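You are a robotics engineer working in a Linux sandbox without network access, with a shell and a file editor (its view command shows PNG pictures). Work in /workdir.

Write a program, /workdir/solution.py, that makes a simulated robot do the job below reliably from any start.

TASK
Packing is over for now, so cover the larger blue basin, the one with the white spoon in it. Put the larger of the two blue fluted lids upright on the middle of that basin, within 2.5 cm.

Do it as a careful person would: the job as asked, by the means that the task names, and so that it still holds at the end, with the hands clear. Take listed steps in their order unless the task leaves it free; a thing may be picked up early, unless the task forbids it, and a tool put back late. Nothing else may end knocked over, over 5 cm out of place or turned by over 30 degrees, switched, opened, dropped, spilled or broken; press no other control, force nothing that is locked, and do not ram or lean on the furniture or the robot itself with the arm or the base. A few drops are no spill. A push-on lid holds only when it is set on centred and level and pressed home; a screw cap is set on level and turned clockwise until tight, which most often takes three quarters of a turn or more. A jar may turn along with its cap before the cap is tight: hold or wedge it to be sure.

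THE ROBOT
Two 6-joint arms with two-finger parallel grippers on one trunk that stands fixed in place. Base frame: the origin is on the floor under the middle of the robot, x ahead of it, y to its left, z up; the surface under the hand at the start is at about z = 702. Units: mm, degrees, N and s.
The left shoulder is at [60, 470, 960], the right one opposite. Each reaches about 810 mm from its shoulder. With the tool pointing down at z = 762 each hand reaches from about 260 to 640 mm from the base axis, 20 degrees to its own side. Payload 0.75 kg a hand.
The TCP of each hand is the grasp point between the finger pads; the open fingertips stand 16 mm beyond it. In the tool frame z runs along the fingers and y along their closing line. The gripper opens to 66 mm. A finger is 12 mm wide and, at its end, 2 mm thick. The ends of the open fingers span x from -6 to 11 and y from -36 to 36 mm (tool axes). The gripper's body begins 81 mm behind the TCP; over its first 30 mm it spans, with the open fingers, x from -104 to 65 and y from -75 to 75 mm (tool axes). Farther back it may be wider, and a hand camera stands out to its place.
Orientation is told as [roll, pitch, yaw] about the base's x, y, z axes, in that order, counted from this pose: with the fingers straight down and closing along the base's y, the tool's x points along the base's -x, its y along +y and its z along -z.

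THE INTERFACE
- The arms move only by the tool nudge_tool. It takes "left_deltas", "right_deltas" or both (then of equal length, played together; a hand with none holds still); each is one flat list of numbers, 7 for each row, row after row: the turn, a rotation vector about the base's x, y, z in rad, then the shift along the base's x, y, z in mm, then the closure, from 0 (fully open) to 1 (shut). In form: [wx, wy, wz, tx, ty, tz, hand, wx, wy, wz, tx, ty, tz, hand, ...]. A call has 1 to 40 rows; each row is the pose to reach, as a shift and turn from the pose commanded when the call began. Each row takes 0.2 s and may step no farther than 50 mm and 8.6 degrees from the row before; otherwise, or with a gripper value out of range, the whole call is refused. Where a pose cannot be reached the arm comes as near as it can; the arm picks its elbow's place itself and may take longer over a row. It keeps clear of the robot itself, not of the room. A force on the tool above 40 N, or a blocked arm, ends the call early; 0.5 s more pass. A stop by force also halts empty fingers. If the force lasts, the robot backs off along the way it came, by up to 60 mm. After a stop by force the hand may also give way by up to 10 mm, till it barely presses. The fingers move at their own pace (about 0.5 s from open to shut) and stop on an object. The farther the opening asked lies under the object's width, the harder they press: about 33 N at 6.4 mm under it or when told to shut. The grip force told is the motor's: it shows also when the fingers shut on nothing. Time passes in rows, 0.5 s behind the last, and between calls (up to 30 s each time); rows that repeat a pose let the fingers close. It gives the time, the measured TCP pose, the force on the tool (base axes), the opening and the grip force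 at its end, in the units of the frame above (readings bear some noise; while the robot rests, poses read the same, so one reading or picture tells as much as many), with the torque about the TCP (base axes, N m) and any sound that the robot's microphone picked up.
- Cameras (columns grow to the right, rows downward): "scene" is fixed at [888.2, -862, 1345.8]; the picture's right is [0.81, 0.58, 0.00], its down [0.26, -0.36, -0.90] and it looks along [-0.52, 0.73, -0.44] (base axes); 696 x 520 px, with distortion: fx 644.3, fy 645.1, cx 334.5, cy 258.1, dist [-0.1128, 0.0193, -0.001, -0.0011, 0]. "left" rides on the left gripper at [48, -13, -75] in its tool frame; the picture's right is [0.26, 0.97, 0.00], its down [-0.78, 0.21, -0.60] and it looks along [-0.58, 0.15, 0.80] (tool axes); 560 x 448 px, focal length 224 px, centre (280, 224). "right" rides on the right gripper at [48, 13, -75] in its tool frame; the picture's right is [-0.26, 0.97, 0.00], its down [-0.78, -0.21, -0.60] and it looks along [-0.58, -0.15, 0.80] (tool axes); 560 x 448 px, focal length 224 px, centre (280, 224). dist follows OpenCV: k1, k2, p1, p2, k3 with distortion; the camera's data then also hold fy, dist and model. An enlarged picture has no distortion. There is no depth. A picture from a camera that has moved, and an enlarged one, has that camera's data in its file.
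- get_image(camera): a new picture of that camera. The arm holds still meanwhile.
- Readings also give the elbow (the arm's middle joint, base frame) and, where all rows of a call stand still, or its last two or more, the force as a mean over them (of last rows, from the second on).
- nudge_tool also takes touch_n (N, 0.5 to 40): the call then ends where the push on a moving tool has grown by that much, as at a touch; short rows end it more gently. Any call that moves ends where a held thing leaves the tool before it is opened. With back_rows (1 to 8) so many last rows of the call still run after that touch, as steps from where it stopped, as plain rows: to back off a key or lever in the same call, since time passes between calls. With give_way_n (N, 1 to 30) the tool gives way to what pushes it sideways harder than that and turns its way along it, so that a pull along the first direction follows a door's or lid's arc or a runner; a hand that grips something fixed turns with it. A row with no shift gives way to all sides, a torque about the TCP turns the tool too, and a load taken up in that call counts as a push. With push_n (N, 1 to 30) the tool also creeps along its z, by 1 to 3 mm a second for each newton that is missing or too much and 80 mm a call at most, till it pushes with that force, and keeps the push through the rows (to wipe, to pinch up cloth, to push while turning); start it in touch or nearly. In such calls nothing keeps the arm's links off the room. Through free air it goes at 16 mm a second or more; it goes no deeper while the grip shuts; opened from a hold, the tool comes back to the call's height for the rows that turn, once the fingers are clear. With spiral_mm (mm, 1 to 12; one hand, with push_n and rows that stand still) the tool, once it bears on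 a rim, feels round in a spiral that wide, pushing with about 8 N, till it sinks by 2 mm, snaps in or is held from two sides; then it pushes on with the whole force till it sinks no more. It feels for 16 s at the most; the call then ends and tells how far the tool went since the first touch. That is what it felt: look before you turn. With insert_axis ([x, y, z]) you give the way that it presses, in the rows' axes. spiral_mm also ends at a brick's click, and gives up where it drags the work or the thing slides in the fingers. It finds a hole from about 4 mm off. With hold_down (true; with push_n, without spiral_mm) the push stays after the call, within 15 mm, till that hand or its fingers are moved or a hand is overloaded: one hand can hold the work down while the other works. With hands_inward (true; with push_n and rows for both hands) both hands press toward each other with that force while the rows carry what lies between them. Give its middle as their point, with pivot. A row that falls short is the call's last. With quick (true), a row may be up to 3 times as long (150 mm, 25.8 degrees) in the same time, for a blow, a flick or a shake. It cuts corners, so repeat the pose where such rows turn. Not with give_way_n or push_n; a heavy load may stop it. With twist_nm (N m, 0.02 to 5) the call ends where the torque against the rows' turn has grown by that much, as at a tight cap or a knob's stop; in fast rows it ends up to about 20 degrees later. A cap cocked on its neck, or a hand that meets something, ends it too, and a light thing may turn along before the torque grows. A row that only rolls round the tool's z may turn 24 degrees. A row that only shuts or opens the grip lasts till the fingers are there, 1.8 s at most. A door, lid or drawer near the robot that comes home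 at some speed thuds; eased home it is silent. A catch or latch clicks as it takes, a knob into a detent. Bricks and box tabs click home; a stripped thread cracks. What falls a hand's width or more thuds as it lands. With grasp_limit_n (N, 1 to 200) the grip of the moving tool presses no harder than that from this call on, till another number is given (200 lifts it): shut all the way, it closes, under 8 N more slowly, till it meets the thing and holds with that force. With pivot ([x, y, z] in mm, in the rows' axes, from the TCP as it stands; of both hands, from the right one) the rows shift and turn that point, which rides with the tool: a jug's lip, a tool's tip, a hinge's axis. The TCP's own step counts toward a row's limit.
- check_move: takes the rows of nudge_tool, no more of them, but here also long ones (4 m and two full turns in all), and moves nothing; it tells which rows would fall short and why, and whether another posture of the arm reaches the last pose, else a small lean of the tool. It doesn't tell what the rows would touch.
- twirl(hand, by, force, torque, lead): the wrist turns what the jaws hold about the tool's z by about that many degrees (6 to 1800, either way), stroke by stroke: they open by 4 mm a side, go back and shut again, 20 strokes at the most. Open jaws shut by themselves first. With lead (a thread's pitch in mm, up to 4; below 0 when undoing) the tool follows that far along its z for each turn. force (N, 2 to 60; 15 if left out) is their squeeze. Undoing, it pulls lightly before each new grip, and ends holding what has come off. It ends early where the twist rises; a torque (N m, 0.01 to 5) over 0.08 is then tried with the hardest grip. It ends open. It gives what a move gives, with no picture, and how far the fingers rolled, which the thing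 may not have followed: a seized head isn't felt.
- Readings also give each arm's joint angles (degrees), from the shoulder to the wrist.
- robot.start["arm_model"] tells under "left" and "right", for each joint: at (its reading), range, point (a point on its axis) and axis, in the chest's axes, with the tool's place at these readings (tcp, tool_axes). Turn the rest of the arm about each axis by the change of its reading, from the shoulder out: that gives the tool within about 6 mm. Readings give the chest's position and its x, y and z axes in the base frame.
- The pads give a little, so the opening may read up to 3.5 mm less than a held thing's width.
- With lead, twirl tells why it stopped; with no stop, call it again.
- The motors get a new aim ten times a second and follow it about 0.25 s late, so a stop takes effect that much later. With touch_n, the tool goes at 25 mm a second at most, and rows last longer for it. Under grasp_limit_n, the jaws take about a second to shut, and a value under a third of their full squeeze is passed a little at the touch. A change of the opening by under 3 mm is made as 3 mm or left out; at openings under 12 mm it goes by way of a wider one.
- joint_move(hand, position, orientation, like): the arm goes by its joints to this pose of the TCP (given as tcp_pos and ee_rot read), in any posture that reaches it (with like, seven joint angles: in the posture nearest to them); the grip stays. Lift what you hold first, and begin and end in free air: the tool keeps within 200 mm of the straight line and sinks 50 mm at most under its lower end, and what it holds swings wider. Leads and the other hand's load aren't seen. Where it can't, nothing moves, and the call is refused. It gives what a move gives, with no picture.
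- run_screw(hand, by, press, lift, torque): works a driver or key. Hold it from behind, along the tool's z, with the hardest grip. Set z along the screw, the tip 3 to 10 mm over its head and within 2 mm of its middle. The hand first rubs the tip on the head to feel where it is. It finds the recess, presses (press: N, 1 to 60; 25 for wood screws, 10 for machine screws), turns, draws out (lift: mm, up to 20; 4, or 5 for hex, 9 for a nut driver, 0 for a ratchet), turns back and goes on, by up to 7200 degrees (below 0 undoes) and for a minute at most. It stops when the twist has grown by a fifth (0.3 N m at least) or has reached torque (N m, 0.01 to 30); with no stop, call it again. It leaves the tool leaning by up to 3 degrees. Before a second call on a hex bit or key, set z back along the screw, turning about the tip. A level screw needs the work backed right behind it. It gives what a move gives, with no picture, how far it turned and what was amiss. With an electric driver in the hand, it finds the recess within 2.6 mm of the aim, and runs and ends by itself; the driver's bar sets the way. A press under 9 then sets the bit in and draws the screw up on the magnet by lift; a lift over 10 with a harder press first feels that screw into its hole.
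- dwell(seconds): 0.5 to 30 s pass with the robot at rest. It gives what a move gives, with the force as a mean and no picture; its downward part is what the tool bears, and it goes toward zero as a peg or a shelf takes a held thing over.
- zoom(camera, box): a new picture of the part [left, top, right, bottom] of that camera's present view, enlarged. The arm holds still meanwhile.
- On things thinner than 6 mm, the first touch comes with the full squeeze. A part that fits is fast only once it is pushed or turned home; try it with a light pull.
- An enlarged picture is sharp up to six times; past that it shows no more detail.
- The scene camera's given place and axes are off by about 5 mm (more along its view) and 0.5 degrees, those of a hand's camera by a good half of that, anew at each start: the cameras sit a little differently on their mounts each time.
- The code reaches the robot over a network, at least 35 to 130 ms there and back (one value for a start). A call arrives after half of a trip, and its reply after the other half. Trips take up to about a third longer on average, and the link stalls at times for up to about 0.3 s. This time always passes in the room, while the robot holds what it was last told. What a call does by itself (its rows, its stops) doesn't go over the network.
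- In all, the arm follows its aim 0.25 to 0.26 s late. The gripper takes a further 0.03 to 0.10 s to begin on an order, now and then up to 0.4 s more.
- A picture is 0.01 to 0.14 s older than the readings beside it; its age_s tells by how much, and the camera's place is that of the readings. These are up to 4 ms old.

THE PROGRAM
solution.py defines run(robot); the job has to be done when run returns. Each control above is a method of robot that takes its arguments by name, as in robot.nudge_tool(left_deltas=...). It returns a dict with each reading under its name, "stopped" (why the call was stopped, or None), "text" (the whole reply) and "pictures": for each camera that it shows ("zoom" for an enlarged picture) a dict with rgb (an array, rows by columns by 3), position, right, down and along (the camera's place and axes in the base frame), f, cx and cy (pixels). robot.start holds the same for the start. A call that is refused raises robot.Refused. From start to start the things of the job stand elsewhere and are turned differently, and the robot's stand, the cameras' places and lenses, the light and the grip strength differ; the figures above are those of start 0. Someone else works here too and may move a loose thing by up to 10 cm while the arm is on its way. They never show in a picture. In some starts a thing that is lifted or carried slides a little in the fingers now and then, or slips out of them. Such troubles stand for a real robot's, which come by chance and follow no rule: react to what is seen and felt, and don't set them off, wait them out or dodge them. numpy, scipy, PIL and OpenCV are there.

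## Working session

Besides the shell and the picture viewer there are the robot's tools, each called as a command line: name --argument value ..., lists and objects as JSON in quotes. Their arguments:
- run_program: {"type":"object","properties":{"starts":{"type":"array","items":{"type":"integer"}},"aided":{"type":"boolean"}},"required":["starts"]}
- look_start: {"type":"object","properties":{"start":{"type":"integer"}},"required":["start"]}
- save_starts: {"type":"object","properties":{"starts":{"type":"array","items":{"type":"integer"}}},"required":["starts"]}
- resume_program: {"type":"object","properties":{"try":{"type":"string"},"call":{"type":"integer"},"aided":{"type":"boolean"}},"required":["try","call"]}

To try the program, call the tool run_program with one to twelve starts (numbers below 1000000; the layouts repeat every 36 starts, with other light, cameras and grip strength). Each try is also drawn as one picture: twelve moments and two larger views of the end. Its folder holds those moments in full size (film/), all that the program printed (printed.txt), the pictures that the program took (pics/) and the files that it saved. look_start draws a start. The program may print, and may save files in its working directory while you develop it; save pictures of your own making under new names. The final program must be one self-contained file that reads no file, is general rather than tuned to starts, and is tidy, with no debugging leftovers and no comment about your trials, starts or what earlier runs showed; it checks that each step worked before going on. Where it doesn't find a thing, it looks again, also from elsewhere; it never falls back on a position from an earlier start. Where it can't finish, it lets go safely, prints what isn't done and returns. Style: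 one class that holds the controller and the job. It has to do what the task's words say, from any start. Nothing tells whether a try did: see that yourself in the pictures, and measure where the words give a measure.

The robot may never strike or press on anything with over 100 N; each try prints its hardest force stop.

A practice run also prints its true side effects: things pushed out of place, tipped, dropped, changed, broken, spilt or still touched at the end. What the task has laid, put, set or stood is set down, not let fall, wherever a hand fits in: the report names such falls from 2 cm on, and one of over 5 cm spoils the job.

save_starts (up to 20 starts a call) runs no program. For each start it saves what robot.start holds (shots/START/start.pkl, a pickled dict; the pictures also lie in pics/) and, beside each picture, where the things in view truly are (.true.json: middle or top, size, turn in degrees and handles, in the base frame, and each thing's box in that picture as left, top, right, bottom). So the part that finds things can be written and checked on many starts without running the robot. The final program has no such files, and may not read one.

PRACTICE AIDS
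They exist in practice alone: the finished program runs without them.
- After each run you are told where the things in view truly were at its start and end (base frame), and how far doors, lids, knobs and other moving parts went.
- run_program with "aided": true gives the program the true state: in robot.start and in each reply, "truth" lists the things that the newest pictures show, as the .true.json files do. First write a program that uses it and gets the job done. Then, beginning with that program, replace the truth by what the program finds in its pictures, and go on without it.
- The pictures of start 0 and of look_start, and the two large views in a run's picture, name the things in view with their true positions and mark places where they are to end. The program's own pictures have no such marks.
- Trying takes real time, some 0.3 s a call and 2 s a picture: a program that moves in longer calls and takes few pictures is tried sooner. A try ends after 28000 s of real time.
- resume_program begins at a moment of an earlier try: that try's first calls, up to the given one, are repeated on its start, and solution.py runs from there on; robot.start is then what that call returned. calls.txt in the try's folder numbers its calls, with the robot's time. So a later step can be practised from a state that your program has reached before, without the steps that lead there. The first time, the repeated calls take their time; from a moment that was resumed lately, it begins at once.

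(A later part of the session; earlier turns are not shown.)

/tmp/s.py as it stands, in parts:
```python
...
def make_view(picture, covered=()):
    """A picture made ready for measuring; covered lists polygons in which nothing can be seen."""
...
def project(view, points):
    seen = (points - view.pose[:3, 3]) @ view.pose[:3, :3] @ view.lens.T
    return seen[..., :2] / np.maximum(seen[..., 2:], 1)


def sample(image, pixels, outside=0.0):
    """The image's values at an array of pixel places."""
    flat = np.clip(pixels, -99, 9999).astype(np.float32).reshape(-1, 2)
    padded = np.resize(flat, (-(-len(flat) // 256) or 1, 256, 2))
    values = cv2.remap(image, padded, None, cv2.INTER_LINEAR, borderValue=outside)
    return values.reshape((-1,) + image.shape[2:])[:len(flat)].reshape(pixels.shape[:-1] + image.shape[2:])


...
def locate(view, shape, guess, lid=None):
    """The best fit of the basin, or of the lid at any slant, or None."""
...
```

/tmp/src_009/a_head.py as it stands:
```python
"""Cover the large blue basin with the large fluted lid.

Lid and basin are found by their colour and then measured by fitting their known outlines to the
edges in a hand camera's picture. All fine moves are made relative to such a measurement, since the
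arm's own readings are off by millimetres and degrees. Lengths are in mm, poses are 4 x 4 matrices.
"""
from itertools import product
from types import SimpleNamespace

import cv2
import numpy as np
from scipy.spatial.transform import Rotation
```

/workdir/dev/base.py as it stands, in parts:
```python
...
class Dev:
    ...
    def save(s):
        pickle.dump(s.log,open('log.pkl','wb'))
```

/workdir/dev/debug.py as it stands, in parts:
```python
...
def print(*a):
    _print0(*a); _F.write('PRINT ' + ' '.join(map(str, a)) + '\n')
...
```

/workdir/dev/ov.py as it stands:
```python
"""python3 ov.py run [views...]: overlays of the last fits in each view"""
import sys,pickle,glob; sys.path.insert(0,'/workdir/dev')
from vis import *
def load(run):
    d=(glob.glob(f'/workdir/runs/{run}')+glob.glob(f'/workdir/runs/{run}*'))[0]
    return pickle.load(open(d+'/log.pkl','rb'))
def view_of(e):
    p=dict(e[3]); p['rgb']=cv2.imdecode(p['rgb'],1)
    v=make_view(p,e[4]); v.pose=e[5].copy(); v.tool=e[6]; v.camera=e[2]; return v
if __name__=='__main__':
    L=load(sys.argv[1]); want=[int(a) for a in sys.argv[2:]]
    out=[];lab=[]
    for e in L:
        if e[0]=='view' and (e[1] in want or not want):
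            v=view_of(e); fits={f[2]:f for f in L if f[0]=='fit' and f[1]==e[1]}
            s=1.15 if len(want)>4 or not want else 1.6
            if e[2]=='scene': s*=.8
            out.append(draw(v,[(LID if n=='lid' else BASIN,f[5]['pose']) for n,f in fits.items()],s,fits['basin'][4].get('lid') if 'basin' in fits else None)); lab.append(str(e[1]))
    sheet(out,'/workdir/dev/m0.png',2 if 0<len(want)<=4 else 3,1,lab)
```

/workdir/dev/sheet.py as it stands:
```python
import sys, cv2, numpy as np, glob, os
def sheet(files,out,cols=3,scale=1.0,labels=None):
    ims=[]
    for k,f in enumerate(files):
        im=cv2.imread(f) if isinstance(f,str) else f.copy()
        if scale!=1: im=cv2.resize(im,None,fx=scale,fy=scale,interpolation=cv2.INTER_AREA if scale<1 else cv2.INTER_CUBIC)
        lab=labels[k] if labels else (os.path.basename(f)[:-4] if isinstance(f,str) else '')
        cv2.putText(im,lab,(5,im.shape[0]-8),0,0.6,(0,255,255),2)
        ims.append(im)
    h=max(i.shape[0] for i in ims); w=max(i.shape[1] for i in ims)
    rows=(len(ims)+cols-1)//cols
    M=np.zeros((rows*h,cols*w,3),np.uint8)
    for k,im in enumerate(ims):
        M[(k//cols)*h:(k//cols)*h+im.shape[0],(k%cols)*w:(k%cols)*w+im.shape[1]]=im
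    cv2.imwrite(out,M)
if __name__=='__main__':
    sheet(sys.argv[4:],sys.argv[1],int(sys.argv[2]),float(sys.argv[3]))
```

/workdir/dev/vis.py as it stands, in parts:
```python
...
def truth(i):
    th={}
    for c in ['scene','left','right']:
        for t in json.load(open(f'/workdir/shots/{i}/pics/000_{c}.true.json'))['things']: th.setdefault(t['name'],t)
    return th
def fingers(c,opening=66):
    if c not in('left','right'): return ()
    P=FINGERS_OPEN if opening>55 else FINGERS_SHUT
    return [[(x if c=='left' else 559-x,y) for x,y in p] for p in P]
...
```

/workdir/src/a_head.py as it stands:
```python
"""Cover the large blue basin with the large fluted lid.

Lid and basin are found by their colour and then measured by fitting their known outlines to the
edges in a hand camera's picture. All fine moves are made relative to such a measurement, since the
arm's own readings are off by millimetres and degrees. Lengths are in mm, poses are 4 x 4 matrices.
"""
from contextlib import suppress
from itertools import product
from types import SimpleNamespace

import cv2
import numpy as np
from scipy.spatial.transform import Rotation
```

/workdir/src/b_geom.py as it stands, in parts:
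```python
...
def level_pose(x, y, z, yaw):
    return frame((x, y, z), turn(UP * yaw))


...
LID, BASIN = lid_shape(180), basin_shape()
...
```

run_program --starts '[42,80,118,159,196,233,274,311,348,388,425,462]'

```text
start 42: the program ran to its end; ended at 101 s after 61 calls; force stops 0; side effects: none; picture: runs/012_start42/film.png
truly, at the start (base frame, mm): large fluted lid middle [368.0, 19.0, 726.0], turned -90.0 degrees; large serving basin middle [390.0, -201.0, 743.0], turned -90.0 degrees; serving spoon middle [363.0, -210.0, 747.0], turned 39.0 degrees; icing crumb middle [335.0, -196.0, 707.0], turned -92.0 degrees; broken biscuit middle [338.0, -169.0, 709.0], turned -92.0 degrees; icing crumb middle [320.0, -172.0, 707.0], turned -92.0 degrees; icing crumb middle [342.0, -151.0, 708.0], turned -93.0 degrees; icing crumb middle [326.0, -151.0, 708.0], turned -92.0 degrees; ring biscuit middle [466.0, -207.0, 711.0], turned -92.0 degrees; ring biscuit middle [467.0, -168.0, 712.0], turned -92.0 degrees; taped biscuit carton middle [706.0, -39.0, 822.0], turned -88.0 degrees
truly, at the end (base frame, mm): large fluted lid middle [385.0, -201.0, 807.0], turned -89.0 degrees; large serving basin middle [390.0, -201.0, 743.0], turned -90.0 degrees; serving spoon middle [365.0, -209.0, 747.0], turned 39.0 degrees; taped biscuit carton middle [706.0, -39.0, 822.0], turned -88.0 degrees; four-ring packet middle [553.0, 627.0, 714.0], turned -97.0 degrees
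Done: the large lid lies on the middle of the large basin.

start 80: the program ran to its end; ended at 103 s after 61 calls; force stops 0; side effects: none; picture: runs/012_start80/film.png
truly, at the start (base frame, mm): large fluted lid middle [344.0, 390.0, 726.0], turned -90.0 degrees; large serving basin middle [390.0, 54.0, 743.0], turned -90.0 degrees; serving spoon middle [363.0, 45.0, 747.0], turned 39.0 degrees; icing crumb middle [335.0, 59.0, 707.0], turned -92.0 degrees; broken biscuit middle [338.0, 86.0, 709.0], turned -92.0 degrees; icing crumb middle [326.0, 104.0, 708.0], turned -92.0 degrees; ring biscuit middle [466.0, 48.0, 711.0], turned -92.0 degrees; ring biscuit middle [467.0, 87.0, 712.0], turned -92.0 degrees; four-ring packet middle [553.0, 627.0, 714.0], turned -97.0 degrees; full carrier bag middle [497.0, 725.0, 731.0], turned -102.0 degrees; crumpled film bag middle [633.0, 267.0, 710.0], its own corners [[592.0, 213.0, 710.0], [661.0, 206.0, 711.0], [673.0, 316.0, 709.0], [603.0, 323.0, 709.0]], 100% lying open
truly, at the end (base frame, mm): large fluted lid middle [393.0, 62.0, 809.0], turned -92.0 degrees; large serving basin middle [390.0, 54.0, 743.0], turned -90.0 degrees; serving spoon middle [363.0, 45.0, 747.0], turned 39.0 degrees; taped biscuit carton middle [706.0, -39.0, 822.0], turned -88.0 degrees; crumpled film bag middle [633.0, 267.0, 710.0], its own corners [[592.0, 213.0, 710.0], [661.0, 206.0, 711.0], [673.0, 316.0, 709.0], [603.0, 323.0, 709.0]], 100% lying open
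Done: the large lid lies on the middle of the large basin.

start 118: the program ran to its end; ended at 156 s after 89 calls; force stops 0; side effects: none; picture: runs/012_start118/film.png
truly, at the start (base frame, mm): large fluted lid middle [320.0, 140.0, 726.0], turned -90.0 degrees; large serving basin middle [390.0, -142.0, 743.0], turned -90.0 degrees; serving spoon middle [363.0, -151.0, 747.0], turned 39.0 degrees; icing crumb middle [335.0, -137.0, 707.0], turned -92.0 degrees; ring biscuit middle [466.0, -148.0, 711.0], turned -92.0 degrees; broken biscuit middle [338.0, -110.0, 709.0], turned -92.0 degrees; icing crumb middle [320.0, -113.0, 707.0], turned -92.0 degrees; icing crumb middle [342.0, -92.0, 708.0], turned -93.0 degrees; icing crumb middle [321.0, -103.0, 707.0], turned -92.0 degrees; ring biscuit middle [467.0, -109.0, 712.0], turned -92.0 degrees; icing crumb middle [326.0, -92.0, 708.0], turned -92.0 degrees; taped biscuit carton middle [706.0, 11.0, 822.0], turned -88.0 degrees
truly, at the end (base frame, mm): large fluted lid middle [382.0, -142.0, 807.0], turned -88.0 degrees; large serving basin middle [390.0, -142.0, 743.0], turned -90.0 degrees; serving spoon middle [364.0, -150.0, 747.0], turned 39.0 degrees; taped biscuit carton middle [706.0, 11.0, 822.0], turned -88.0 degrees
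Starting afresh, since the lid is no longer where it was.
Done: the large lid lies on the middle of the large basin.

start 159: the program ran to its end; ended at 94 s after 60 calls; force stops 0; side effects: none; picture: runs/012_start159/film.png
truly, at the start (base frame, mm): large fluted lid middle [337.0, -17.0, 726.0], turned -90.0 degrees; large serving basin middle [390.0, -251.0, 743.0], turned -90.0 degrees; icing crumb middle [373.0, -295.0, 706.0], turned -92.0 degrees; serving spoon middle [363.0, -260.0, 747.0], turned 39.0 degrees; ring biscuit middle [466.0, -257.0, 711.0], turned -92.0 degrees; icing crumb middle [335.0, -246.0, 707.0], turned -92.0 degrees; ring biscuit middle [467.0, -218.0, 712.0], turned -92.0 degrees; broken biscuit middle [338.0, -219.0, 709.0], turned -92.0 degrees; taped biscuit carton middle [706.0, -89.0, 822.0], turned -88.0 degrees
truly, at the end (base frame, mm): large fluted lid middle [391.0, -250.0, 805.0], turned -91.0 degrees; large serving basin middle [390.0, -251.0, 743.0], turned -90.0 degrees; serving spoon middle [370.0, -257.0, 746.0], turned 42.0 degrees; taped biscuit carton middle [706.0, -89.0, 822.0], turned -88.0 degrees; four-ring packet middle [553.0, 577.0, 714.0], turned -97.0 degrees; full carrier bag middle [497.0, 675.0, 731.0], turned -102.0 degrees
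Done: the large lid lies on the middle of the large basin.

start 196: the program ran to its end; ended at 108 s after 64 calls; force stops 0; side effects: none; picture: runs/012_start196/film.png
truly, at the start (base frame, mm): large fluted lid middle [434.0, 368.0, 726.0], turned -90.0 degrees; large serving basin middle [440.0, -5.0, 743.0], turned -90.0 degrees; serving spoon middle [413.0, -14.0, 747.0], turned 39.0 degrees; icing crumb middle [385.0, 0.0, 707.0], turned -92.0 degrees; broken biscuit middle [388.0, 27.0, 709.0], turned -92.0 degrees; icing crumb middle [376.0, 45.0, 708.0], turned -92.0 degrees; ring biscuit middle [516.0, -11.0, 711.0], turned -92.0 degrees; ring biscuit middle [517.0, 28.0, 712.0], turned -92.0 degrees
truly, at the end (base frame, mm): large fluted lid middle [446.0, -1.0, 809.0], turned -86.0 degrees; large serving basin middle [440.0, -5.0, 743.0], turned -90.0 degrees; serving spoon middle [416.0, -13.0, 747.0], turned 39.0 degrees; taped biscuit carton middle [756.0, -39.0, 822.0], turned -88.0 degrees
Done: the large lid lies on the middle of the large basin.

start 233: the program ran to its end; ended at 102 s after 61 calls; force stops 0; side effects: none; picture: runs/012_start233/film.png
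truly, at the start (base frame, mm): large fluted lid middle [364.0, 285.0, 726.0], turned -90.0 degrees; large serving basin middle [390.0, 19.0, 743.0], turned -90.0 degrees; serving spoon middle [363.0, 10.0, 747.0], turned 39.0 degrees; icing crumb middle [335.0, 24.0, 707.0], turned -92.0 degrees; broken biscuit middle [338.0, 51.0, 709.0], turned -92.0 degrees; icing crumb middle [320.0, 48.0, 707.0], turned -92.0 degrees; icing crumb middle [321.0, 58.0, 707.0], turned -92.0 degrees; icing crumb middle [342.0, 69.0, 708.0], turned -93.0 degrees; icing crumb middle [326.0, 69.0, 708.0], turned -92.0 degrees; ring biscuit middle [466.0, 13.0, 711.0], turned -92.0 degrees; ring biscuit middle [467.0, 52.0, 712.0], turned -92.0 degrees; taped biscuit carton middle [706.0, -39.0, 822.0], turned -88.0 degrees; four-ring packet middle [553.0, 627.0, 714.0], turned -97.0 degrees; full carrier bag middle [497.0, 725.0, 731.0], turned -102.0 degrees; rubber scrap middle [735.0, 467.0, 709.0], turned -90.0 degrees
truly, at the end (base frame, mm): large fluted lid middle [390.0, 25.0, 809.0], turned -92.0 degrees; large serving basin middle [390.0, 19.0, 743.0], turned -90.0 degrees; serving spoon middle [364.0, 10.0, 747.0], turned 40.0 degrees; taped biscuit carton middle [706.0, -39.0, 822.0], turned -88.0 degrees; crumpled film bag middle [633.0, 267.0, 710.0], its own corners [[592.0, 213.0, 710.0], [661.0, 206.0, 711.0], [673.0, 316.0, 709.0], [603.0, 323.0, 709.0]], 100% lying open
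Done: the large lid lies on the middle of the large basin.

start 274: the program ran to its end; ended at 241 s after 136 calls; force stops 0; side effects: none; picture: runs/012_start274/film.png
truly, at the start (base frame, mm): large fluted lid middle [308.0, 42.0, 726.0], turned -90.0 degrees; large serving basin middle [340.0, -159.0, 743.0], turned -90.0 degrees; serving spoon middle [313.0, -168.0, 747.0], turned 39.0 degrees; ring biscuit middle [416.0, -165.0, 711.0], turned -92.0 degrees; crumpled film bag middle [583.0, 268.0, 710.0], its own corners [[542.0, 213.0, 710.0], [611.0, 206.0, 711.0], [623.0, 316.0, 709.0], [553.0, 323.0, 709.0]], 100% lying open; taped biscuit carton middle [656.0, -39.0, 822.0], turned -88.0 degrees; ring biscuit middle [417.0, -126.0, 712.0], turned -92.0 degrees; icing crumb middle [285.0, -154.0, 707.0], turned -92.0 degrees; broken biscuit middle [288.0, -127.0, 709.0], turned -92.0 degrees; icing crumb middle [292.0, -109.0, 708.0], turned -93.0 degrees; icing crumb middle [270.0, -130.0, 707.0], turned -92.0 degrees; icing crumb middle [276.0, -109.0, 708.0], turned -92.0 degrees
truly, at the end (base frame, mm): large fluted lid middle [336.0, -159.0, 806.0], turned -89.0 degrees; large serving basin middle [340.0, -159.0, 743.0], turned -90.0 degrees; serving spoon middle [318.0, -166.0, 746.0], turned 41.0 degrees; taped biscuit carton middle [656.0, -39.0, 822.0], turned -88.0 degrees; four-ring packet middle [503.0, 627.0, 714.0], turned -97.0 degrees; full carrier bag middle [447.0, 725.0, 731.0], turned -102.0 degrees; crumpled film bag middle [583.0, 268.0, 710.0], its own corners [[542.0, 213.0, 710.0], [611.0, 206.0, 711.0], [623.0, 316.0, 709.0], [553.0, 323.0, 709.0]], 100% lying open
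Starting afresh, since the right arm was stopped: stopped in row 13 (right hand): the held thing left the tool; the commanded pose is now the measured one.
Starting afresh, since the right arm was stopped: stopped in row 6 (right hand): the held thing left the tool; the commanded pose is now the measured one.
Done: the large lid lies on the middle of the large basin.

start 311: the program ran to its end; ended at 105 s after 62 calls; force stops 0; side effects: none; picture: runs/012_start311/film.png
truly, at the start (base frame, mm): large fluted lid middle [389.0, 73.0, 726.0], turned -90.0 degrees; large serving basin middle [440.0, -179.0, 743.0], turned -90.0 degrees; serving spoon middle [413.0, -188.0, 747.0], turned 39.0 degrees; icing crumb middle [385.0, -174.0, 707.0], turned -92.0 degrees; broken biscuit middle [388.0, -147.0, 709.0], turned -92.0 degrees; icing crumb middle [423.0, -223.0, 706.0], turned -92.0 degrees; icing crumb middle [371.0, -140.0, 707.0], turned -92.0 degrees; icing crumb middle [376.0, -129.0, 708.0], turned -92.0 degrees; icing crumb middle [392.0, -129.0, 708.0], turned -93.0 degrees; ring biscuit middle [516.0, -185.0, 711.0], turned -92.0 degrees; ring biscuit middle [517.0, -146.0, 712.0], turned -92.0 degrees; taped biscuit carton middle [756.0, 11.0, 822.0], turned -88.0 degrees; crumpled film bag middle [683.0, 317.0, 710.0], its own corners [[642.0, 263.0, 710.0], [711.0, 256.0, 711.0], [723.0, 366.0, 709.0], [653.0, 373.0, 709.0]], 100% lying open
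truly, at the end (base frame, mm): large fluted lid middle [440.0, -179.0, 807.0], turned -92.0 degrees; large serving basin middle [440.0, -179.0, 743.0], turned -90.0 degrees; serving spoon middle [415.0, -187.0, 747.0], turned 39.0 degrees; ring biscuit middle [516.0, -185.0, 711.0], turned -92.0 degrees; taped biscuit carton middle [756.0, 11.0, 822.0], turned -88.0 degrees
Done: the large lid lies on the middle of the large basin.

start 348: the program ran to its end; ended at 101 s after 58 calls; force stops 0; side effects: none; picture: runs/012_start348/film.png
truly, at the start (base frame, mm): large fluted lid middle [334.0, 291.0, 726.0], turned -90.0 degrees; large serving basin middle [390.0, -41.0, 743.0], turned -90.0 degrees; serving spoon middle [363.0, -50.0, 747.0], turned 39.0 degrees; icing crumb middle [320.0, -12.0, 707.0], turned -92.0 degrees; icing crumb middle [321.0, -2.0, 707.0], turned -92.0 degrees; icing crumb middle [335.0, -36.0, 707.0], turned -92.0 degrees; broken biscuit middle [338.0, -9.0, 709.0], turned -92.0 degrees; icing crumb middle [326.0, 9.0, 708.0], turned -92.0 degrees; icing crumb middle [342.0, 9.0, 708.0], turned -93.0 degrees; ring biscuit middle [466.0, -47.0, 711.0], turned -92.0 degrees; ring biscuit middle [467.0, -8.0, 712.0], turned -92.0 degrees; crumpled film bag middle [633.0, 318.0, 710.0], its own corners [[592.0, 263.0, 710.0], [661.0, 256.0, 711.0], [673.0, 366.0, 709.0], [603.0, 373.0, 709.0]], 100% lying open; taped biscuit carton middle [706.0, 11.0, 822.0], turned -88.0 degrees
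truly, at the end (base frame, mm): large fluted lid middle [397.0, -42.0, 810.0], turned -90.0 degrees; large serving basin middle [390.0, -41.0, 743.0], turned -90.0 degrees; taped biscuit carton middle [706.0, 11.0, 822.0], turned -88.0 degrees
Done: the large lid lies on the middle of the large basin.

start 388: the program ran to its end; ended at 223 s after 116 calls; force stops 0; side effects: basin lid on the floor; basin lid was dropped, not set down; picture: runs/012_start388/film.png
truly, at the start (base frame, mm): large fluted lid middle [453.0, 306.0, 726.0], turned -90.0 degrees; large serving basin middle [426.0, -120.0, 743.0], turned -90.0 degrees; icing crumb middle [362.0, -70.0, 708.0], turned -92.0 degrees; icing crumb middle [378.0, -70.0, 708.0], turned -93.0 degrees; broken biscuit middle [374.0, -88.0, 709.0], turned -92.0 degrees; icing crumb middle [371.0, -115.0, 707.0], turned -92.0 degrees; serving spoon middle [399.0, -129.0, 747.0], turned 39.0 degrees; ring biscuit middle [503.0, -87.0, 712.0], turned -92.0 degrees; ring biscuit middle [502.0, -126.0, 711.0], turned -92.0 degrees
truly, at the end (base frame, mm): large fluted lid middle [75.0, 423.0, 24.0], turned 136.0 degrees; large serving basin middle [426.0, -120.0, 743.0], turned -90.0 degrees; serving spoon middle [399.0, -129.0, 747.0], turned 39.0 degrees; icing crumb middle [409.0, -164.0, 706.0], turned -92.0 degrees; ring biscuit middle [502.0, -126.0, 711.0], turned -92.0 degrees; icing crumb middle [371.0, -115.0, 707.0], turned -92.0 degrees; broken biscuit middle [374.0, -88.0, 709.0], turned -92.0 degrees; ring biscuit middle [503.0, -87.0, 712.0], turned -92.0 degrees; icing crumb middle [378.0, -70.0, 708.0], turned -93.0 degrees; icing crumb middle [356.0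, -91.0, 707.0], turned -92.0 degrees; icing crumb middle [362.0, -70.0, 708.0], turned -92.0 degrees; taped biscuit carton middle [806.0, -39.0, 822.0], turned -88.0 degrees
Starting afresh, since the lid is no longer where it was.
Starting afresh, since the lid is no longer where it was.
Starting afresh, since the lid is no longer where it was.
Starting afresh, since the lid is no longer where it was.
Starting afresh, since the lid is no longer where it was.
Starting afresh, since the lid is no longer where it was.
Done: the large lid lies on the middle of the large basin.

start 425: the program ran to its end; ended at 150 s after 81 calls; force stops 0; side effects: none; picture: runs/012_start425/film.png
truly, at the start (base frame, mm): large fluted lid middle [366.0, 276.0, 726.0], turned -90.0 degrees; large serving basin middle [390.0, -59.0, 743.0], turned -90.0 degrees; serving spoon middle [363.0, -68.0, 747.0], turned 39.0 degrees; icing crumb middle [326.0, -9.0, 708.0], turned -92.0 degrees; broken biscuit middle [338.0, -27.0, 709.0], turned -92.0 degrees; icing crumb middle [335.0, -54.0, 707.0], turned -92.0 degrees; ring biscuit middle [467.0, -26.0, 712.0], turned -92.0 degrees; ring biscuit middle [466.0, -65.0, 711.0], turned -92.0 degrees; crumpled film bag middle [633.0, 267.0, 710.0], its own corners [[592.0, 213.0, 710.0], [661.0, 206.0, 711.0], [673.0, 316.0, 709.0], [603.0, 323.0, 709.0]], 100% lying open
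truly, at the end (base frame, mm): large fluted lid middle [391.0, -59.0, 807.0], turned -91.0 degrees; large serving basin middle [390.0, -59.0, 743.0], turned -90.0 degrees; serving spoon middle [364.0, -68.0, 747.0], turned 40.0 degrees; taped biscuit carton middle [706.0, -39.0, 822.0], turned -88.0 degrees; four-ring packet middle [553.0, 627.0, 714.0], turned -97.0 degrees
Starting afresh, since the lid is no longer where it was.
Done: the large lid lies on the middle of the large basin.

start 462: the program ran to its end; ended at 93 s after 58 calls; force stops 0; side effects: none; picture: runs/012_start462/film.png
truly, at the start (base frame, mm): large fluted lid middle [342.0, -77.0, 726.0], turned -90.0 degrees; large serving basin middle [390.0, -290.0, 743.0], turned -90.0 degrees; serving spoon middle [363.0, -299.0, 747.0], turned 39.0 degrees; icing crumb middle [335.0, -285.0, 707.0], turned -92.0 degrees; broken biscuit middle [338.0, -258.0, 709.0], turned -92.0 degrees; icing crumb middle [320.0, -261.0, 707.0], turned -92.0 degrees; icing crumb middle [321.0, -251.0, 707.0], turned -92.0 degrees; ring biscuit middle [466.0, -296.0, 711.0], turned -92.0 degrees; icing crumb middle [326.0, -240.0, 708.0], turned -92.0 degrees; icing crumb middle [342.0, -240.0, 708.0], turned -93.0 degrees; ring biscuit middle [467.0, -257.0, 712.0], turned -92.0 degrees; ring biscuit middle [337.0, -776.0, 727.0], turned -140.0 degrees; ring biscuit middle [387.0, -784.0, 732.0], turned -72.0 degrees; ring biscuit middle [364.0, -783.0, 719.0], turned 21.0 degrees
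truly, at the end (base frame, mm): large fluted lid middle [389.0, -290.0, 806.0], turned -90.0 degrees; large serving basin middle [390.0, -290.0, 743.0], turned -90.0 degrees; serving spoon middle [368.0, -297.0, 746.0], turned 41.0 degrees; four-ring packet middle [553.0, 627.0, 714.0], turned -97.0 degrees; taped biscuit carton middle [706.0, -39.0, 822.0], turned -88.0 degrees
Done: the large lid lies on the middle of the large basin.
```

View /workdir/runs/012_start388/film.png

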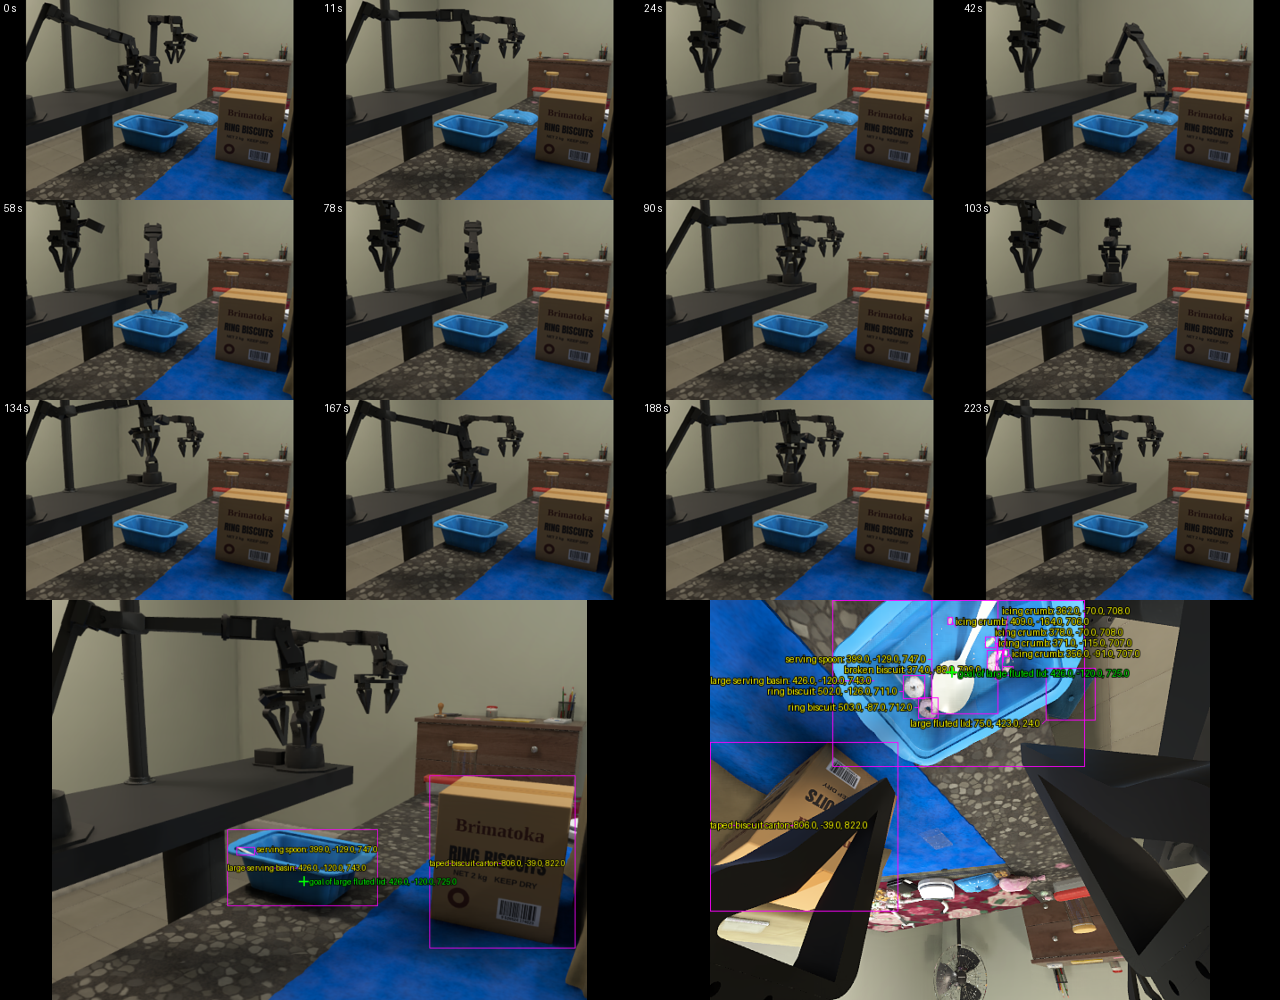

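```bash
cd /workdir/runs/012_start388 && ls . pics | head -120; cut -c1-220 calls.txt
```

```text
.:
calls.txt
film
film.png
pics
printed.txt
solution.py

pics:
000_left.json
000_left.png
000_right.json
000_right.png
000_scene.json
000_scene.png
001_scene.json
001_scene.png
002_left.json
002_left.png
003_right.json
003_right.png
007_right.json
007_right.png
008_scene.json
008_scene.png
009_left.json
009_left.png
010_right.json
010_right.png
014_left.json
014_left.png
017_left.json
017_left.png
019_left.json
019_left.png
022_left.json
022_left.png
024_left.json
024_left.png
037_left.json
037_left.png
040_left.json
040_left.png
042_left.json
042_left.png
045_left.json
045_left.png
049_left.json
049_left.png
052_left.json
052_left.png
070_right.json
070_right.png
075_left.json
075_left.png
076_scene.json
076_scene.png
077_left.json
077_left.png
078_right.json
078_right.png
082_right.json
082_right.png
086_right.json
086_right.png
089_right.json
089_right.png
092_right.json
092_right.png
094_right.json
094_right.png
096_right.json
096_right.png
098_right.json
098_right.png
101_right.json
101_right.png
103_right.json
103_right.png
105_right.json
105_right.png
107_right.json
107_right.png
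110_right.json
110_right.png
112_right.json
112_right.png
114_right.json
114_right.png
117_right.json
117_right.png
119_right.json
119_right.png
122_right.json
122_right.png
124_right.json
124_right.png
126_right.json
126_right.png
129_right.json
129_right.png
131_right.json
131_right.png
132_right.json
132_right.png
134_right.json
134_right.png
138_right.json
138_right.png
140_right.json
140_right.png
142_right.json
142_right.png
1 0.1 s get_image
2 0.7 s get_image
3 1.0 s get_image
4 5.1 s nudge_tool
5 10.3 s nudge_tool
6 10.4 s get_image
7 10.5 s get_image
8 10.8 s get_image
9 11.2 s get_image
10 16.7 s nudge_tool
11 20.7 s nudge_tool
12 20.7 s get_image
13 24.1 s nudge_tool
14 24.2 s get_image
15 27.7 s nudge_tool
16 27.7 s get_image
17 30.4 s nudge_tool
18 30.4 s get_image
19 32.4 s nudge_tool
20 32.5 s get_image
21 34.1 s nudge_tool
22 35.9 s nudge_tool
23 37.0 s nudge_tool
24 38.1 s nudge_tool
25 39.3 s nudge_tool
26 40.4 s nudge_tool
27 41.6 s nudge_tool
28 42.7 s nudge_tool
29 44.1 s nudge_tool
30 45.9 s nudge_tool
31 45.9 s get_image
32 47.5 s nudge_tool
33 47.5 s get_image
34 49.5 s nudge_tool
35 49.5 s get_image
36 52.5 s nudge_tool
37 52.5 s get_image
38 58.5 s nudge_tool
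39 59.8 s nudge_tool
40 59.9 s get_image
41 61.5 s nudge_tool
42 62.9 s nudge_tool
43 62.9 s get_image
44 65.1 s nudge_tool
45 66.2 s nudge_tool
46 67.4 s nudge_tool
47 68.5 s nudge_tool
48 70.0 s nudge_tool
49 71.5 s nudge_tool
50 73.7 s nudge_tool
51 75.2 s nudge_tool
52 77.6 s nudge_tool
53 79.8 s nudge_tool
54 85.3 s nudge_tool
55 90.3 s nudge_tool
56 90.4 s get_image
57 95.5 s nudge_tool
58 100.9 s nudge_tool
59 101.0 s get_image
60 102.9 s get_image
61 103.2 s get_image
62 103.4 s get_image
63 109.4 s nudge_tool
64 115.0 s nudge_tool
65 115.0 s get_image
66 125.7 s nudge_tool
67 126.8 s nudge_tool
68 126.9 s get_image
69 134.3 s nudge_tool
70 134.4 s get_image
71 141.4 s nudge_tool
72 141.5 s get_image
73 143.4 s nudge_tool
74 143.4 s get_image
75 144.9 s nudge_tool
76 144.9 s get_image
77 148.4 s nudge_tool
78 148.5 s get_image
79 156.5 s nudge_tool
80 156.5 s get_image
81 158.5 s nudge_tool
82 158.5 s get_image
83 160.0 s nudge_tool
84 160.0 s get_image
85 163.0 s nudge_tool
86 163.0 s get_image
87 167.4 s nudge_tool
88 167.4 s get_image
89 169.4 s nudge_tool
90 169.4 s get_image
91 170.9 s nudge_tool
92 170.9 s get_image
93 177.9 s nudge_tool
94 178.0 s get_image
95 185.6 s nudge_tool
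96 185.6 s get_image
97 187.9 s nudge_tool
98 188.0 s get_image
99 189.6 s nudge_tool
100 189.7 s get_image
101 195.9 s nudge_tool
102 196.0 s get_image
103 200.6 s nudge_tool
104 200.6 s get_image
105 203.0 s nudge_tool
106 203.0 s get_image
107 203.1 s get_image
108 209.8 s nudge_tool
109 209.9 s get_image
110 216.7 s nudge_tool
111 218.0 s nudge_tool
112 218.1 s get_image
113 220.6 s nudge_tool
114 220.7 s get_image
115 222.5 s nudge_tool
116 222.6 s get_image
```

```bash
cd /workdir/runs/012_start388 && python3 - <<'P'
from PIL import Image, ImageDraw
names=['014_left','045_left','049_left','052_left','070_right','075_left','086_right','140_right','142_right']
W=Image.new('RGB',(560*3,448*3))
for i,n in enumerate(names):
    im=Image.open(f'pics/{n}.png').convert('RGB'); ImageDraw.Draw(im).text((5,5),n,fill=(255,255,0)); W.paste(im,(560*(i%3),448*(i//3)))
W.save('/workdir/dev/m0.png')
P
cat /workdir/dev/ov2.py; cat /workdir/dev/vis.py | head -40; ls /workdir/shots | wc -l
```

```text
"""python3 ov2.py cols scale run:view ..."""
from ov import *
out=[];lab=[]
for a in sys.argv[3:]:
    r,ks=a.split(':'); L=load(r)
    V=[e for e in L if e[0]=='view']
    for k in ks.split(','):
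        e=V[int(k)]; v=view_of(e); fits={}
        for f in L:
            if f[0]=='fit' and f[1]==e[1] and (f[2] not in fits or f[5]['share']*f[5]['count']>fits[f[2]][5]['share']*fits[f[2]][5]['count']): fits[f[2]]=f
        s=float(sys.argv[2])*(.8 if e[2]=='scene' else 1)
        out.append(draw(v,[(LID if n=='lid' else BASIN,f[5]['pose']) for n,f in fits.items()],s,fits['basin'][4].get('lid') if 'basin' in fits else None)); lab.append(f'{r}:{e[1]}')
sheet(out,'/workdir/dev/m0.png',int(sys.argv[1]),1,lab)
import pickle, json, sys, time
sys.path.insert(0,'/workdir/dev')
exec(open('/workdir/src/a_head.py').read()+open('/workdir/src/b_geom.py').read()+open('/workdir/src/c_vision.py').read())
from sheet import sheet
np.set_printoptions(precision=1,suppress=True,linewidth=200)
def truth(i):
    th={}
    for c in ['scene','left','right']:
        for t in json.load(open(f'/workdir/shots/{i}/pics/000_{c}.true.json'))['things']: th.setdefault(t['name'],t)
    return th
def fingers(c,opening=66):
    if c not in('left','right'): return ()
    P=FINGERS_OPEN if opening>55 else FINGERS_SHUT
    return [[(x if c=='left' else 559-x,y) for x,y in p] for p in P]
def draw(view,items,s=2,lid=None):
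    im=cv2.resize(np.clip(view.rgb[:,:,::-1]*(0.75+0.35*view.clear[...,None]),0,255).astype('u1'),None,fx=s,fy=s,interpolation=cv2.INTER_CUBIC)
    for shape,pose in items:
        P,D,o=visible_edges(view,shape,pose,lid)
        for u,k in zip(project(view,P),o):
            cv2.circle(im,tuple(int(round(a*16)) for a in (u+.5)*s-.5),14,((0,255,255) if shape is LID else (0,0,255)) if k else (255,0,255),-1,cv2.LINE_AA,4)
    return im
36
```

View /workdir/dev/m0.png

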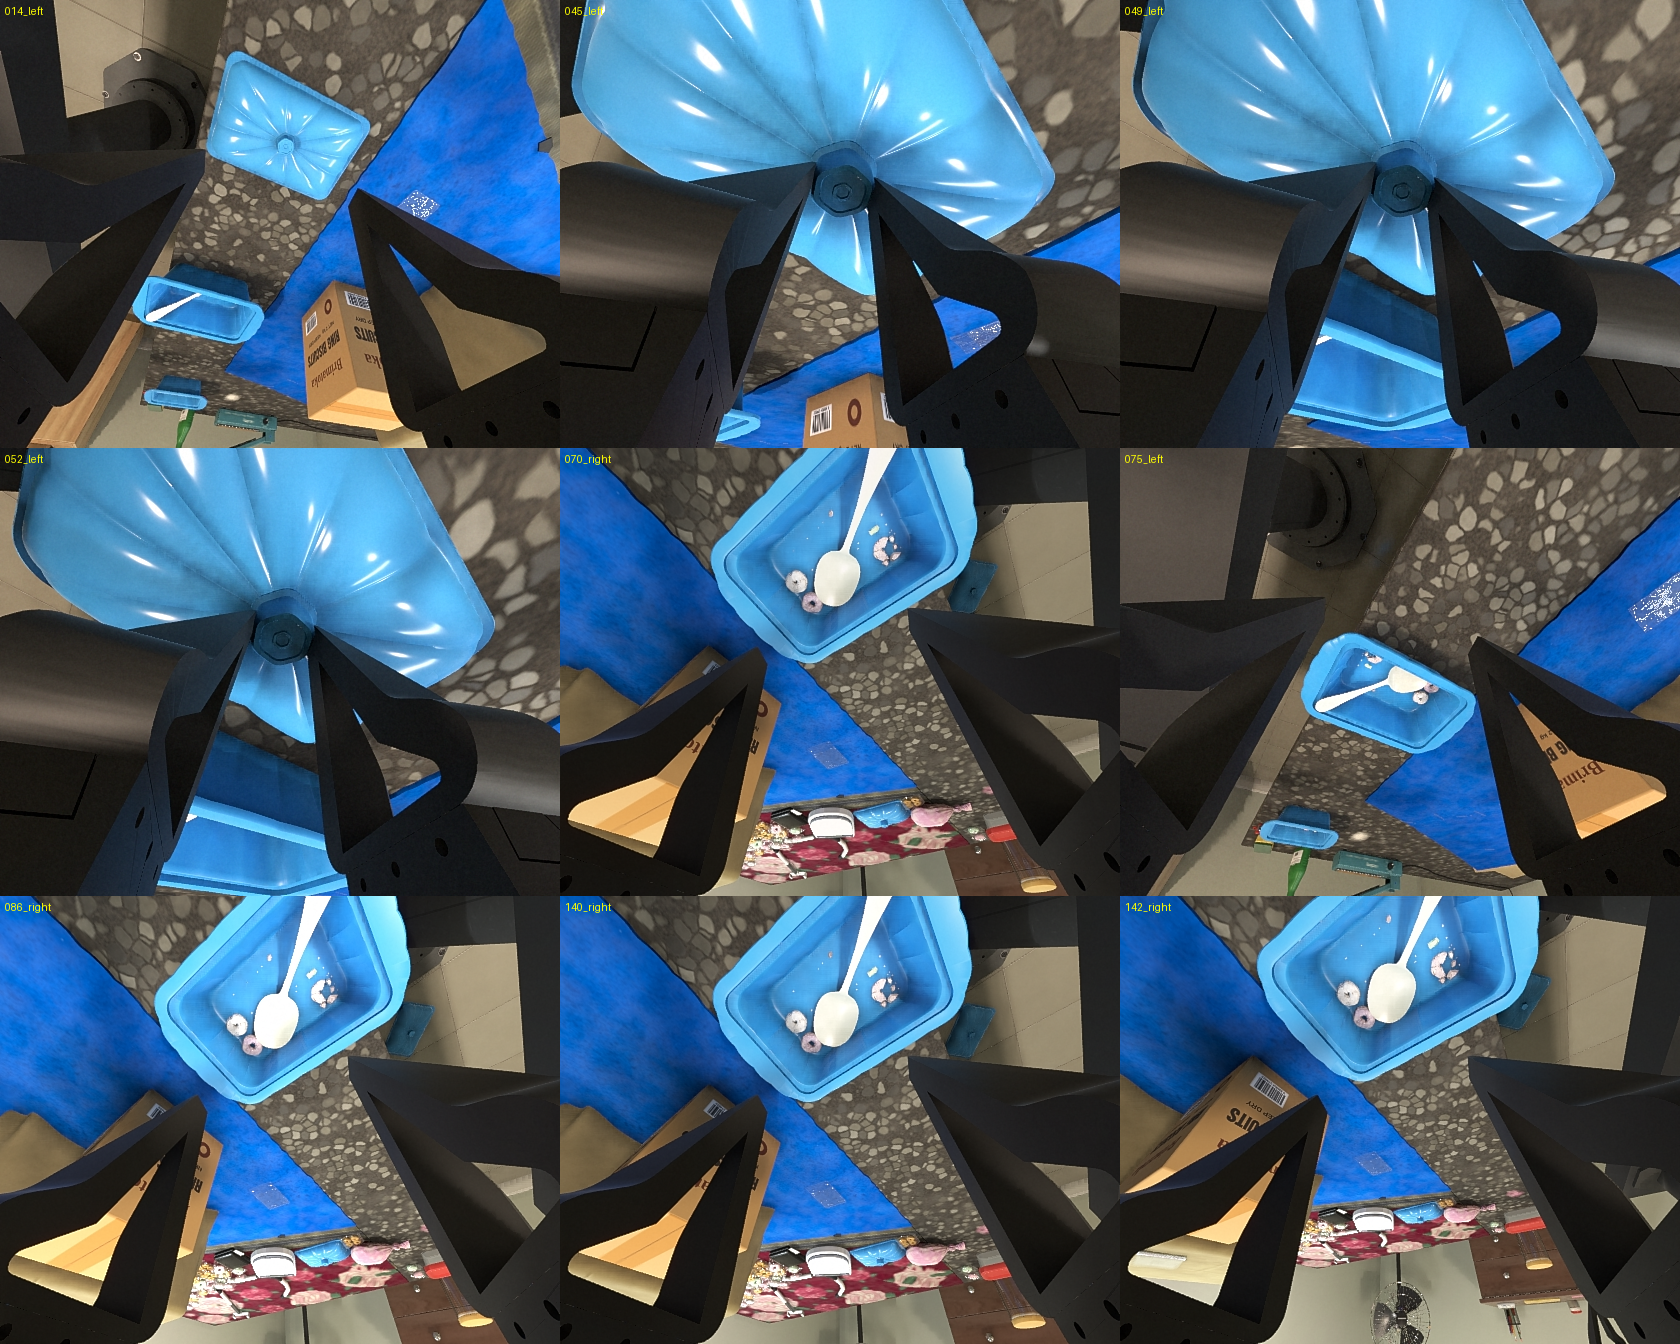

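```bash
cd /workdir/dev && cat bench.py b5.py ov.py; cat > t16.py <<'P'
from vis import *
s=pickle.load(open('/workdir/shots/0/start.pkl','rb'))
for i in range(36):
    T=truth(i); c=T.get('taped biscuit carton',{}).get('centre',[np.nan])[0]
    l=T['large fluted lid']['centre']; b=T['large serving basin']['centre']
    print(i,c,'lid',l[:2],'basin',b[:2],'rel',l[0]-c,b[0]-c)
P
python3 t16.py
```

```text
"""benchmark set: open-finger hand views made inside see_lid / see_basin, with truth"""
from ov import *
import re,os
def true_lid(t):
    c=np.array(t['centre']); h=np.array(t['handles'][0]); tl=np.radians(t['tilt'])
    d=(h-c)[:2]; d=d/np.linalg.norm(d) if np.linalg.norm(d)>0 else np.array([0,1.])
    if t['tilt']<8: tl=0
    yaw=np.radians(t['yaw']+90)
    if t['tilt']>=8: 
        n=np.array([-np.sin(yaw),np.cos(yaw)]); d=n*np.sign(n@d) if abs(n@d)>.9 else d
    R=turn(np.cross(UP,np.r_[d,0])*tl)@turn(UP*yaw)
    return frame(c-24*R[:,2],R)
def true_basin(t): return level_pose(*t['centre'][:2],TABLE_Z,np.radians(t['yaw']+90))
def items(runs):
    out=[]
    for r in runs:
        L=load(r); V=[e for e in L if e[0]=='view']; txt=open(f'/workdir/runs/{r}/trace.txt').read()
        last={}
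        for e in V:
            last.update(e[7] if len(e)>7 else {}); 
        for kind,k in re.findall(r'> see_(lid|basin) .*\n(?:TRUE.*\n)?look v(\d+)',txt):
            e=V[int(k)]
            tr=dict(e[7])
            for j in range(int(k),-1,-1):
                for n,t in V[j][7].items(): tr.setdefault(n,t)
            if 'large fluted lid' not in e[7] and kind=='lid': 
                absent=True
            else: absent=False
            if len(tr)<2: continue
            out.append(dict(run=r,k=int(k),kind=kind,e=e,lid=true_lid(tr['large fluted lid']),basin=true_basin(tr['large serving basin']),absent=absent))
    return out
def raw_view(e):
    p=dict(e[3]); p['rgb']=cv2.imdecode(p['rgb'],1)
    v=make_view(p,e[4]); v.tool=e[6]; v.camera=e[2]; return v
def state(it):
    l,b=it['lid'],it['basin']
    if tilt_of(l)>8: return 'lean'
    if l[2,3]<720: return 'table'
    return 'seat' if distance_between(l,b)<14 else 'offset'
def knob(p): return place(p,np.array([0,0,40.]))
def lid_err(p,t):
    a=aligned(p,yaw_of(t)); return np.linalg.norm(knob(a)-knob(t)),np.degrees(np.linalg.norm(turn_between(a,t)))
if __name__=='__main__':
    runs=sorted(os.path.basename(d) for d in glob.glob('/workdir/runs/0*') if int(os.path.basename(d)[:3])>=9 and os.path.exists(d+'/log.pkl'))
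    I=items(runs); keep=[]; seen=[]
    for it in I:
        key=(it['run'],it['kind'],it['e'][2],it['lid'][:3,3].round().tolist()); cam=np.array(it['e'][3]['position'])
        if any(k==key and np.linalg.norm(c-cam)<12 for k,c in seen): continue
        seen.append((key,cam)); keep.append(it)
    pickle.dump(keep,open('/workdir/dev/bench.pkl','wb'))
    from collections import Counter
    print(len(I),len(keep),Counter((i['kind'],state(i),i['absent']) for i in keep))
"""locate() on the benchmark; prints only doubtful cases"""
from bench import *
I=pickle.load(open('bench.pkl','rb'))
rng=np.random.default_rng(int(sys.argv[1]))
def lev(v,b): return about(v.tool[:3,3],turn(np.cross(b[:3,2],UP)))
from collections import defaultdict
S=defaultdict(list)
import vis
def score(v,shape,p,lid=None):
    f=fit_edges(v,shape,p,2,(1,1,.2,.2),lid); return f.share+2*f.lines
for it in I[int(sys.argv[2])::int(sys.argv[3])]:
    s=state(it); v=raw_view(it['e']); t=it['lid']; B=it['basin']; tag=f"{it['run']}:{it['k']} {s}"
    gb=stepped(B,np.r_[rng.normal(0,6,2),0,0,0,rng.normal(0,.03)])
    if it['kind']=='basin':
        b=locate(v,BASIN,gb)
        if b is None: print(tag,'NO BASIN'); continue
        e=np.linalg.norm(((lev(v,b)@b)[:3,3]-B[:3,3])[:2]); S['b'+s].append((e,score(v,BASIN,b)))
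        if e>16: print(tag,'basin err',round(e))
        continue
    for mode in ('near','far'):
        g=stepped(t,np.r_[rng.normal(0,5,3),rng.normal(0,.03,3)]) if mode=='near' else level_pose(*t[:2,3]+rng.normal(0,40,2),TABLE_Z,yaw_of(t))
        l=locate(v,LID,g)
        if l is None: print(tag,mode,'NO LID'); continue
        sc=score(v,LID,l)
        if on_table(l): e=lid_err(lev(v,l)@l,t)
        else:
            b=locate(v,BASIN,gb,l)
            if b is None: print(tag,mode,'no basin'); e=lid_err(l,t)
            else: l=seated(v,b,l); e=lid_err(np.linalg.inv(b)@l,np.linalg.inv(B)@t)
        S[s+' '+mode].append((*e,sc))
        if e[0]>12 or e[1]>7: print(tag,mode,'err %.0f %.0f sc %.2f'%(*e,sc))
for k,x in sorted(S.items()): x=np.array(x); print(k,len(x),'med',np.median(x,0).round(2).tolist(),'max',x.max(0).round(1).tolist(),'minscore %.2f'%x[:,-1].min())
"""python3 ov.py run [views...]: overlays of the last fits in each view"""
import sys,pickle,glob; sys.path.insert(0,'/workdir/dev')
from vis import *
def load(run):
    d=(glob.glob(f'/workdir/runs/{run}')+glob.glob(f'/workdir/runs/{run}*'))[0]
    return pickle.load(open(d+'/log.pkl','rb'))
def view_of(e):
    p=dict(e[3]); p['rgb']=cv2.imdecode(p['rgb'],1)
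    v=make_view(p,e[4]); v.pose=e[5].copy(); v.tool=e[6]; v.camera=e[2]; return v
if __name__=='__main__':
    L=load(sys.argv[1]); want=[int(a) for a in sys.argv[2:]]
    out=[];lab=[]
    for e in L:
        if e[0]=='view' and (e[1] in want or not want):
            v=view_of(e); fits={f[2]:f for f in L if f[0]=='fit' and f[1]==e[1]}
            s=1.15 if len(want)>4 or not want else 1.6
            if e[2]=='scene': s*=.8
            out.append(draw(v,[(LID if n=='lid' else BASIN,f[5]['pose']) for n,f in fits.items()],s,fits['basin'][4].get('lid') if 'basin' in fits else None)); lab.append(str(e[1]))
    sheet(out,'/workdir/dev/m0.png',2 if 0<len(want)<=4 else 3,1,lab)
0 706.0 lid [329.0, 133.0] basin [390.0, -127.0] rel -377.0 -316.0
1 706.0 lid [320.0, 70.0] basin [390.0, -157.0] rel -386.0 -316.0
2 706.0 lid [315.0, 283.0] basin [337.0, -120.0] rel -391.0 -369.0
3 656.0 lid [336.0, 272.0] basin [340.0, -157.0] rel -320.0 -316.0
4 756.0 lid [369.0, 165.0] basin [440.0, -153.0] rel -387.0 -316.0
5 706.0 lid [306.0, 196.0] basin [390.0, -163.0] rel -400.0 -316.0
6 706.0 lid [368.0, 19.0] basin [390.0, -201.0] rel -338.0 -316.0
7 756.0 lid [424.0, 198.0] basin [440.0, -18.0] rel -332.0 -316.0
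8 706.0 lid [344.0, 390.0] basin [390.0, 54.0] rel -362.0 -316.0
9 706.0 lid [350.0, 316.0] basin [390.0, -8.0] rel -356.0 -316.0
10 nan lid [320.0, 140.0] basin [390.0, -142.0] rel nan nan
11 706.0 lid [305.0, -81.0] basin [390.0, -321.0] rel -401.0 -316.0
12 nan lid [403.0, 128.0] basin [374.0, -70.0] rel nan nan
13 756.0 lid [373.0, 171.0] basin [408.0, -120.0] rel -383.0 -348.0
14 706.0 lid [363.0, 284.0] basin [390.0, 79.0] rel -343.0 -316.0
15 706.0 lid [337.0, -17.0] basin [390.0, -251.0] rel -369.0 -316.0
16 nan lid [434.0, 368.0] basin [440.0, -5.0] rel nan nan
17 706.0 lid [364.0, 285.0] basin [390.0, 19.0] rel -342.0 -316.0
18 706.0 lid [372.0, 320.0] basin [390.0, 105.0] rel -334.0 -316.0
19 706.0 lid [347.0, 277.0] basin [390.0, -137.0] rel -359.0 -316.0
20 nan lid [427.0, -81.0] basin [440.0, -305.0] rel nan nan
21 706.0 lid [381.0, 81.0] basin [390.0, -194.0] rel -325.0 -316.0
22 656.0 lid [308.0, 42.0] basin [340.0, -159.0] rel -348.0 -316.0
23 756.0 lid [389.0, 73.0] basin [440.0, -179.0] rel -367.0 -316.0
24 706.0 lid [334.0, 291.0] basin [390.0, -41.0] rel -372.0 -316.0
25 656.0 lid [294.0, 330.0] basin [340.0, 30.0] rel -362.0 -316.0
26 nan lid [370.0, 234.0] basin [440.0, -89.0] rel nan nan
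27 656.0 lid [323.0, 281.0] basin [340.0, 60.0] rel -333.0 -316.0
28 nan lid [453.0, 306.0] basin [426.0, -120.0] rel nan nan
29 706.0 lid [366.0, 276.0] basin [390.0, -59.0] rel -340.0 -316.0
30 706.0 lid [342.0, -77.0] basin [390.0, -290.0] rel -364.0 -316.0
31 nan lid [364.0, -67.0] basin [390.0, -293.0] rel nan nan
32 756.0 lid [366.0, -43.0] basin [440.0, -265.0] rel -390.0 -316.0
33 656.0 lid [272.0, 405.0] basin [340.0, 64.0] rel -384.0 -316.0
34 706.0 lid [355.0, 68.0] basin [390.0, -189.0] rel -351.0 -316.0
35 nan lid [390.0, 229.0] basin [440.0, -177.0] rel nan nan
```

```bash
cd /workdir/dev && cat > pic.py <<'P'
from vis import *
from PIL import Image
def pic(run,name,opening=66):
    p=json.load(open(f'/workdir/runs/{run}/pics/{name}.json')); p['rgb']=np.array(Image.open(f'/workdir/runs/{run}/pics/{name}.png').convert('RGB'))
    return make_view(p,fingers(name.split('_')[1],opening))
P
cat ../runs/012_start388/pics/075_left.json; cat > t17.py <<'P'
from pic import *
B=level_pose(426,-120,702,0)
out=[]
for n in ('075_left','070_right'):
    v=pic('012_start388',n); f=locate(v,BASIN,B); v.pose=B@np.linalg.inv(f.pose)@v.pose
    xs=np.arange(200,600,2.); ys=np.arange(-400,400,2.)
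    G=np.dstack([*np.meshgrid(xs,ys,indexing='ij'),np.full((len(xs),len(ys)),702.)])
    im=cv2.resize(np.clip(sample(v.rgb,project(v,G))*1.5,0,255).astype('u1')[...,::-1].copy(),None,fx=2,fy=2)
    for x in range(200,600,50): cv2.line(im,(0,x-200),(30,x-200),(0,255,255)); cv2.putText(im,str(x),(32,x-195),0,.4,(0,255,255)); cv2.line(im,(770,x-200),(800,x-200),(0,255,255))
    out.append(im)
cv2.imwrite('m0.png',np.vstack(out))
P
python3 t17.py
```

```text
{"position": [291.0, 122.4, 1076.1], "right": [0.8324, 0.5541, 0.0076], "down": [0.4462, -0.6782, 0.5839], "along": [0.3287, -0.4826, -0.8118], "f": 224.1, "cx": 280.0, "cy": 224.0, "age_s": 0.041}
```

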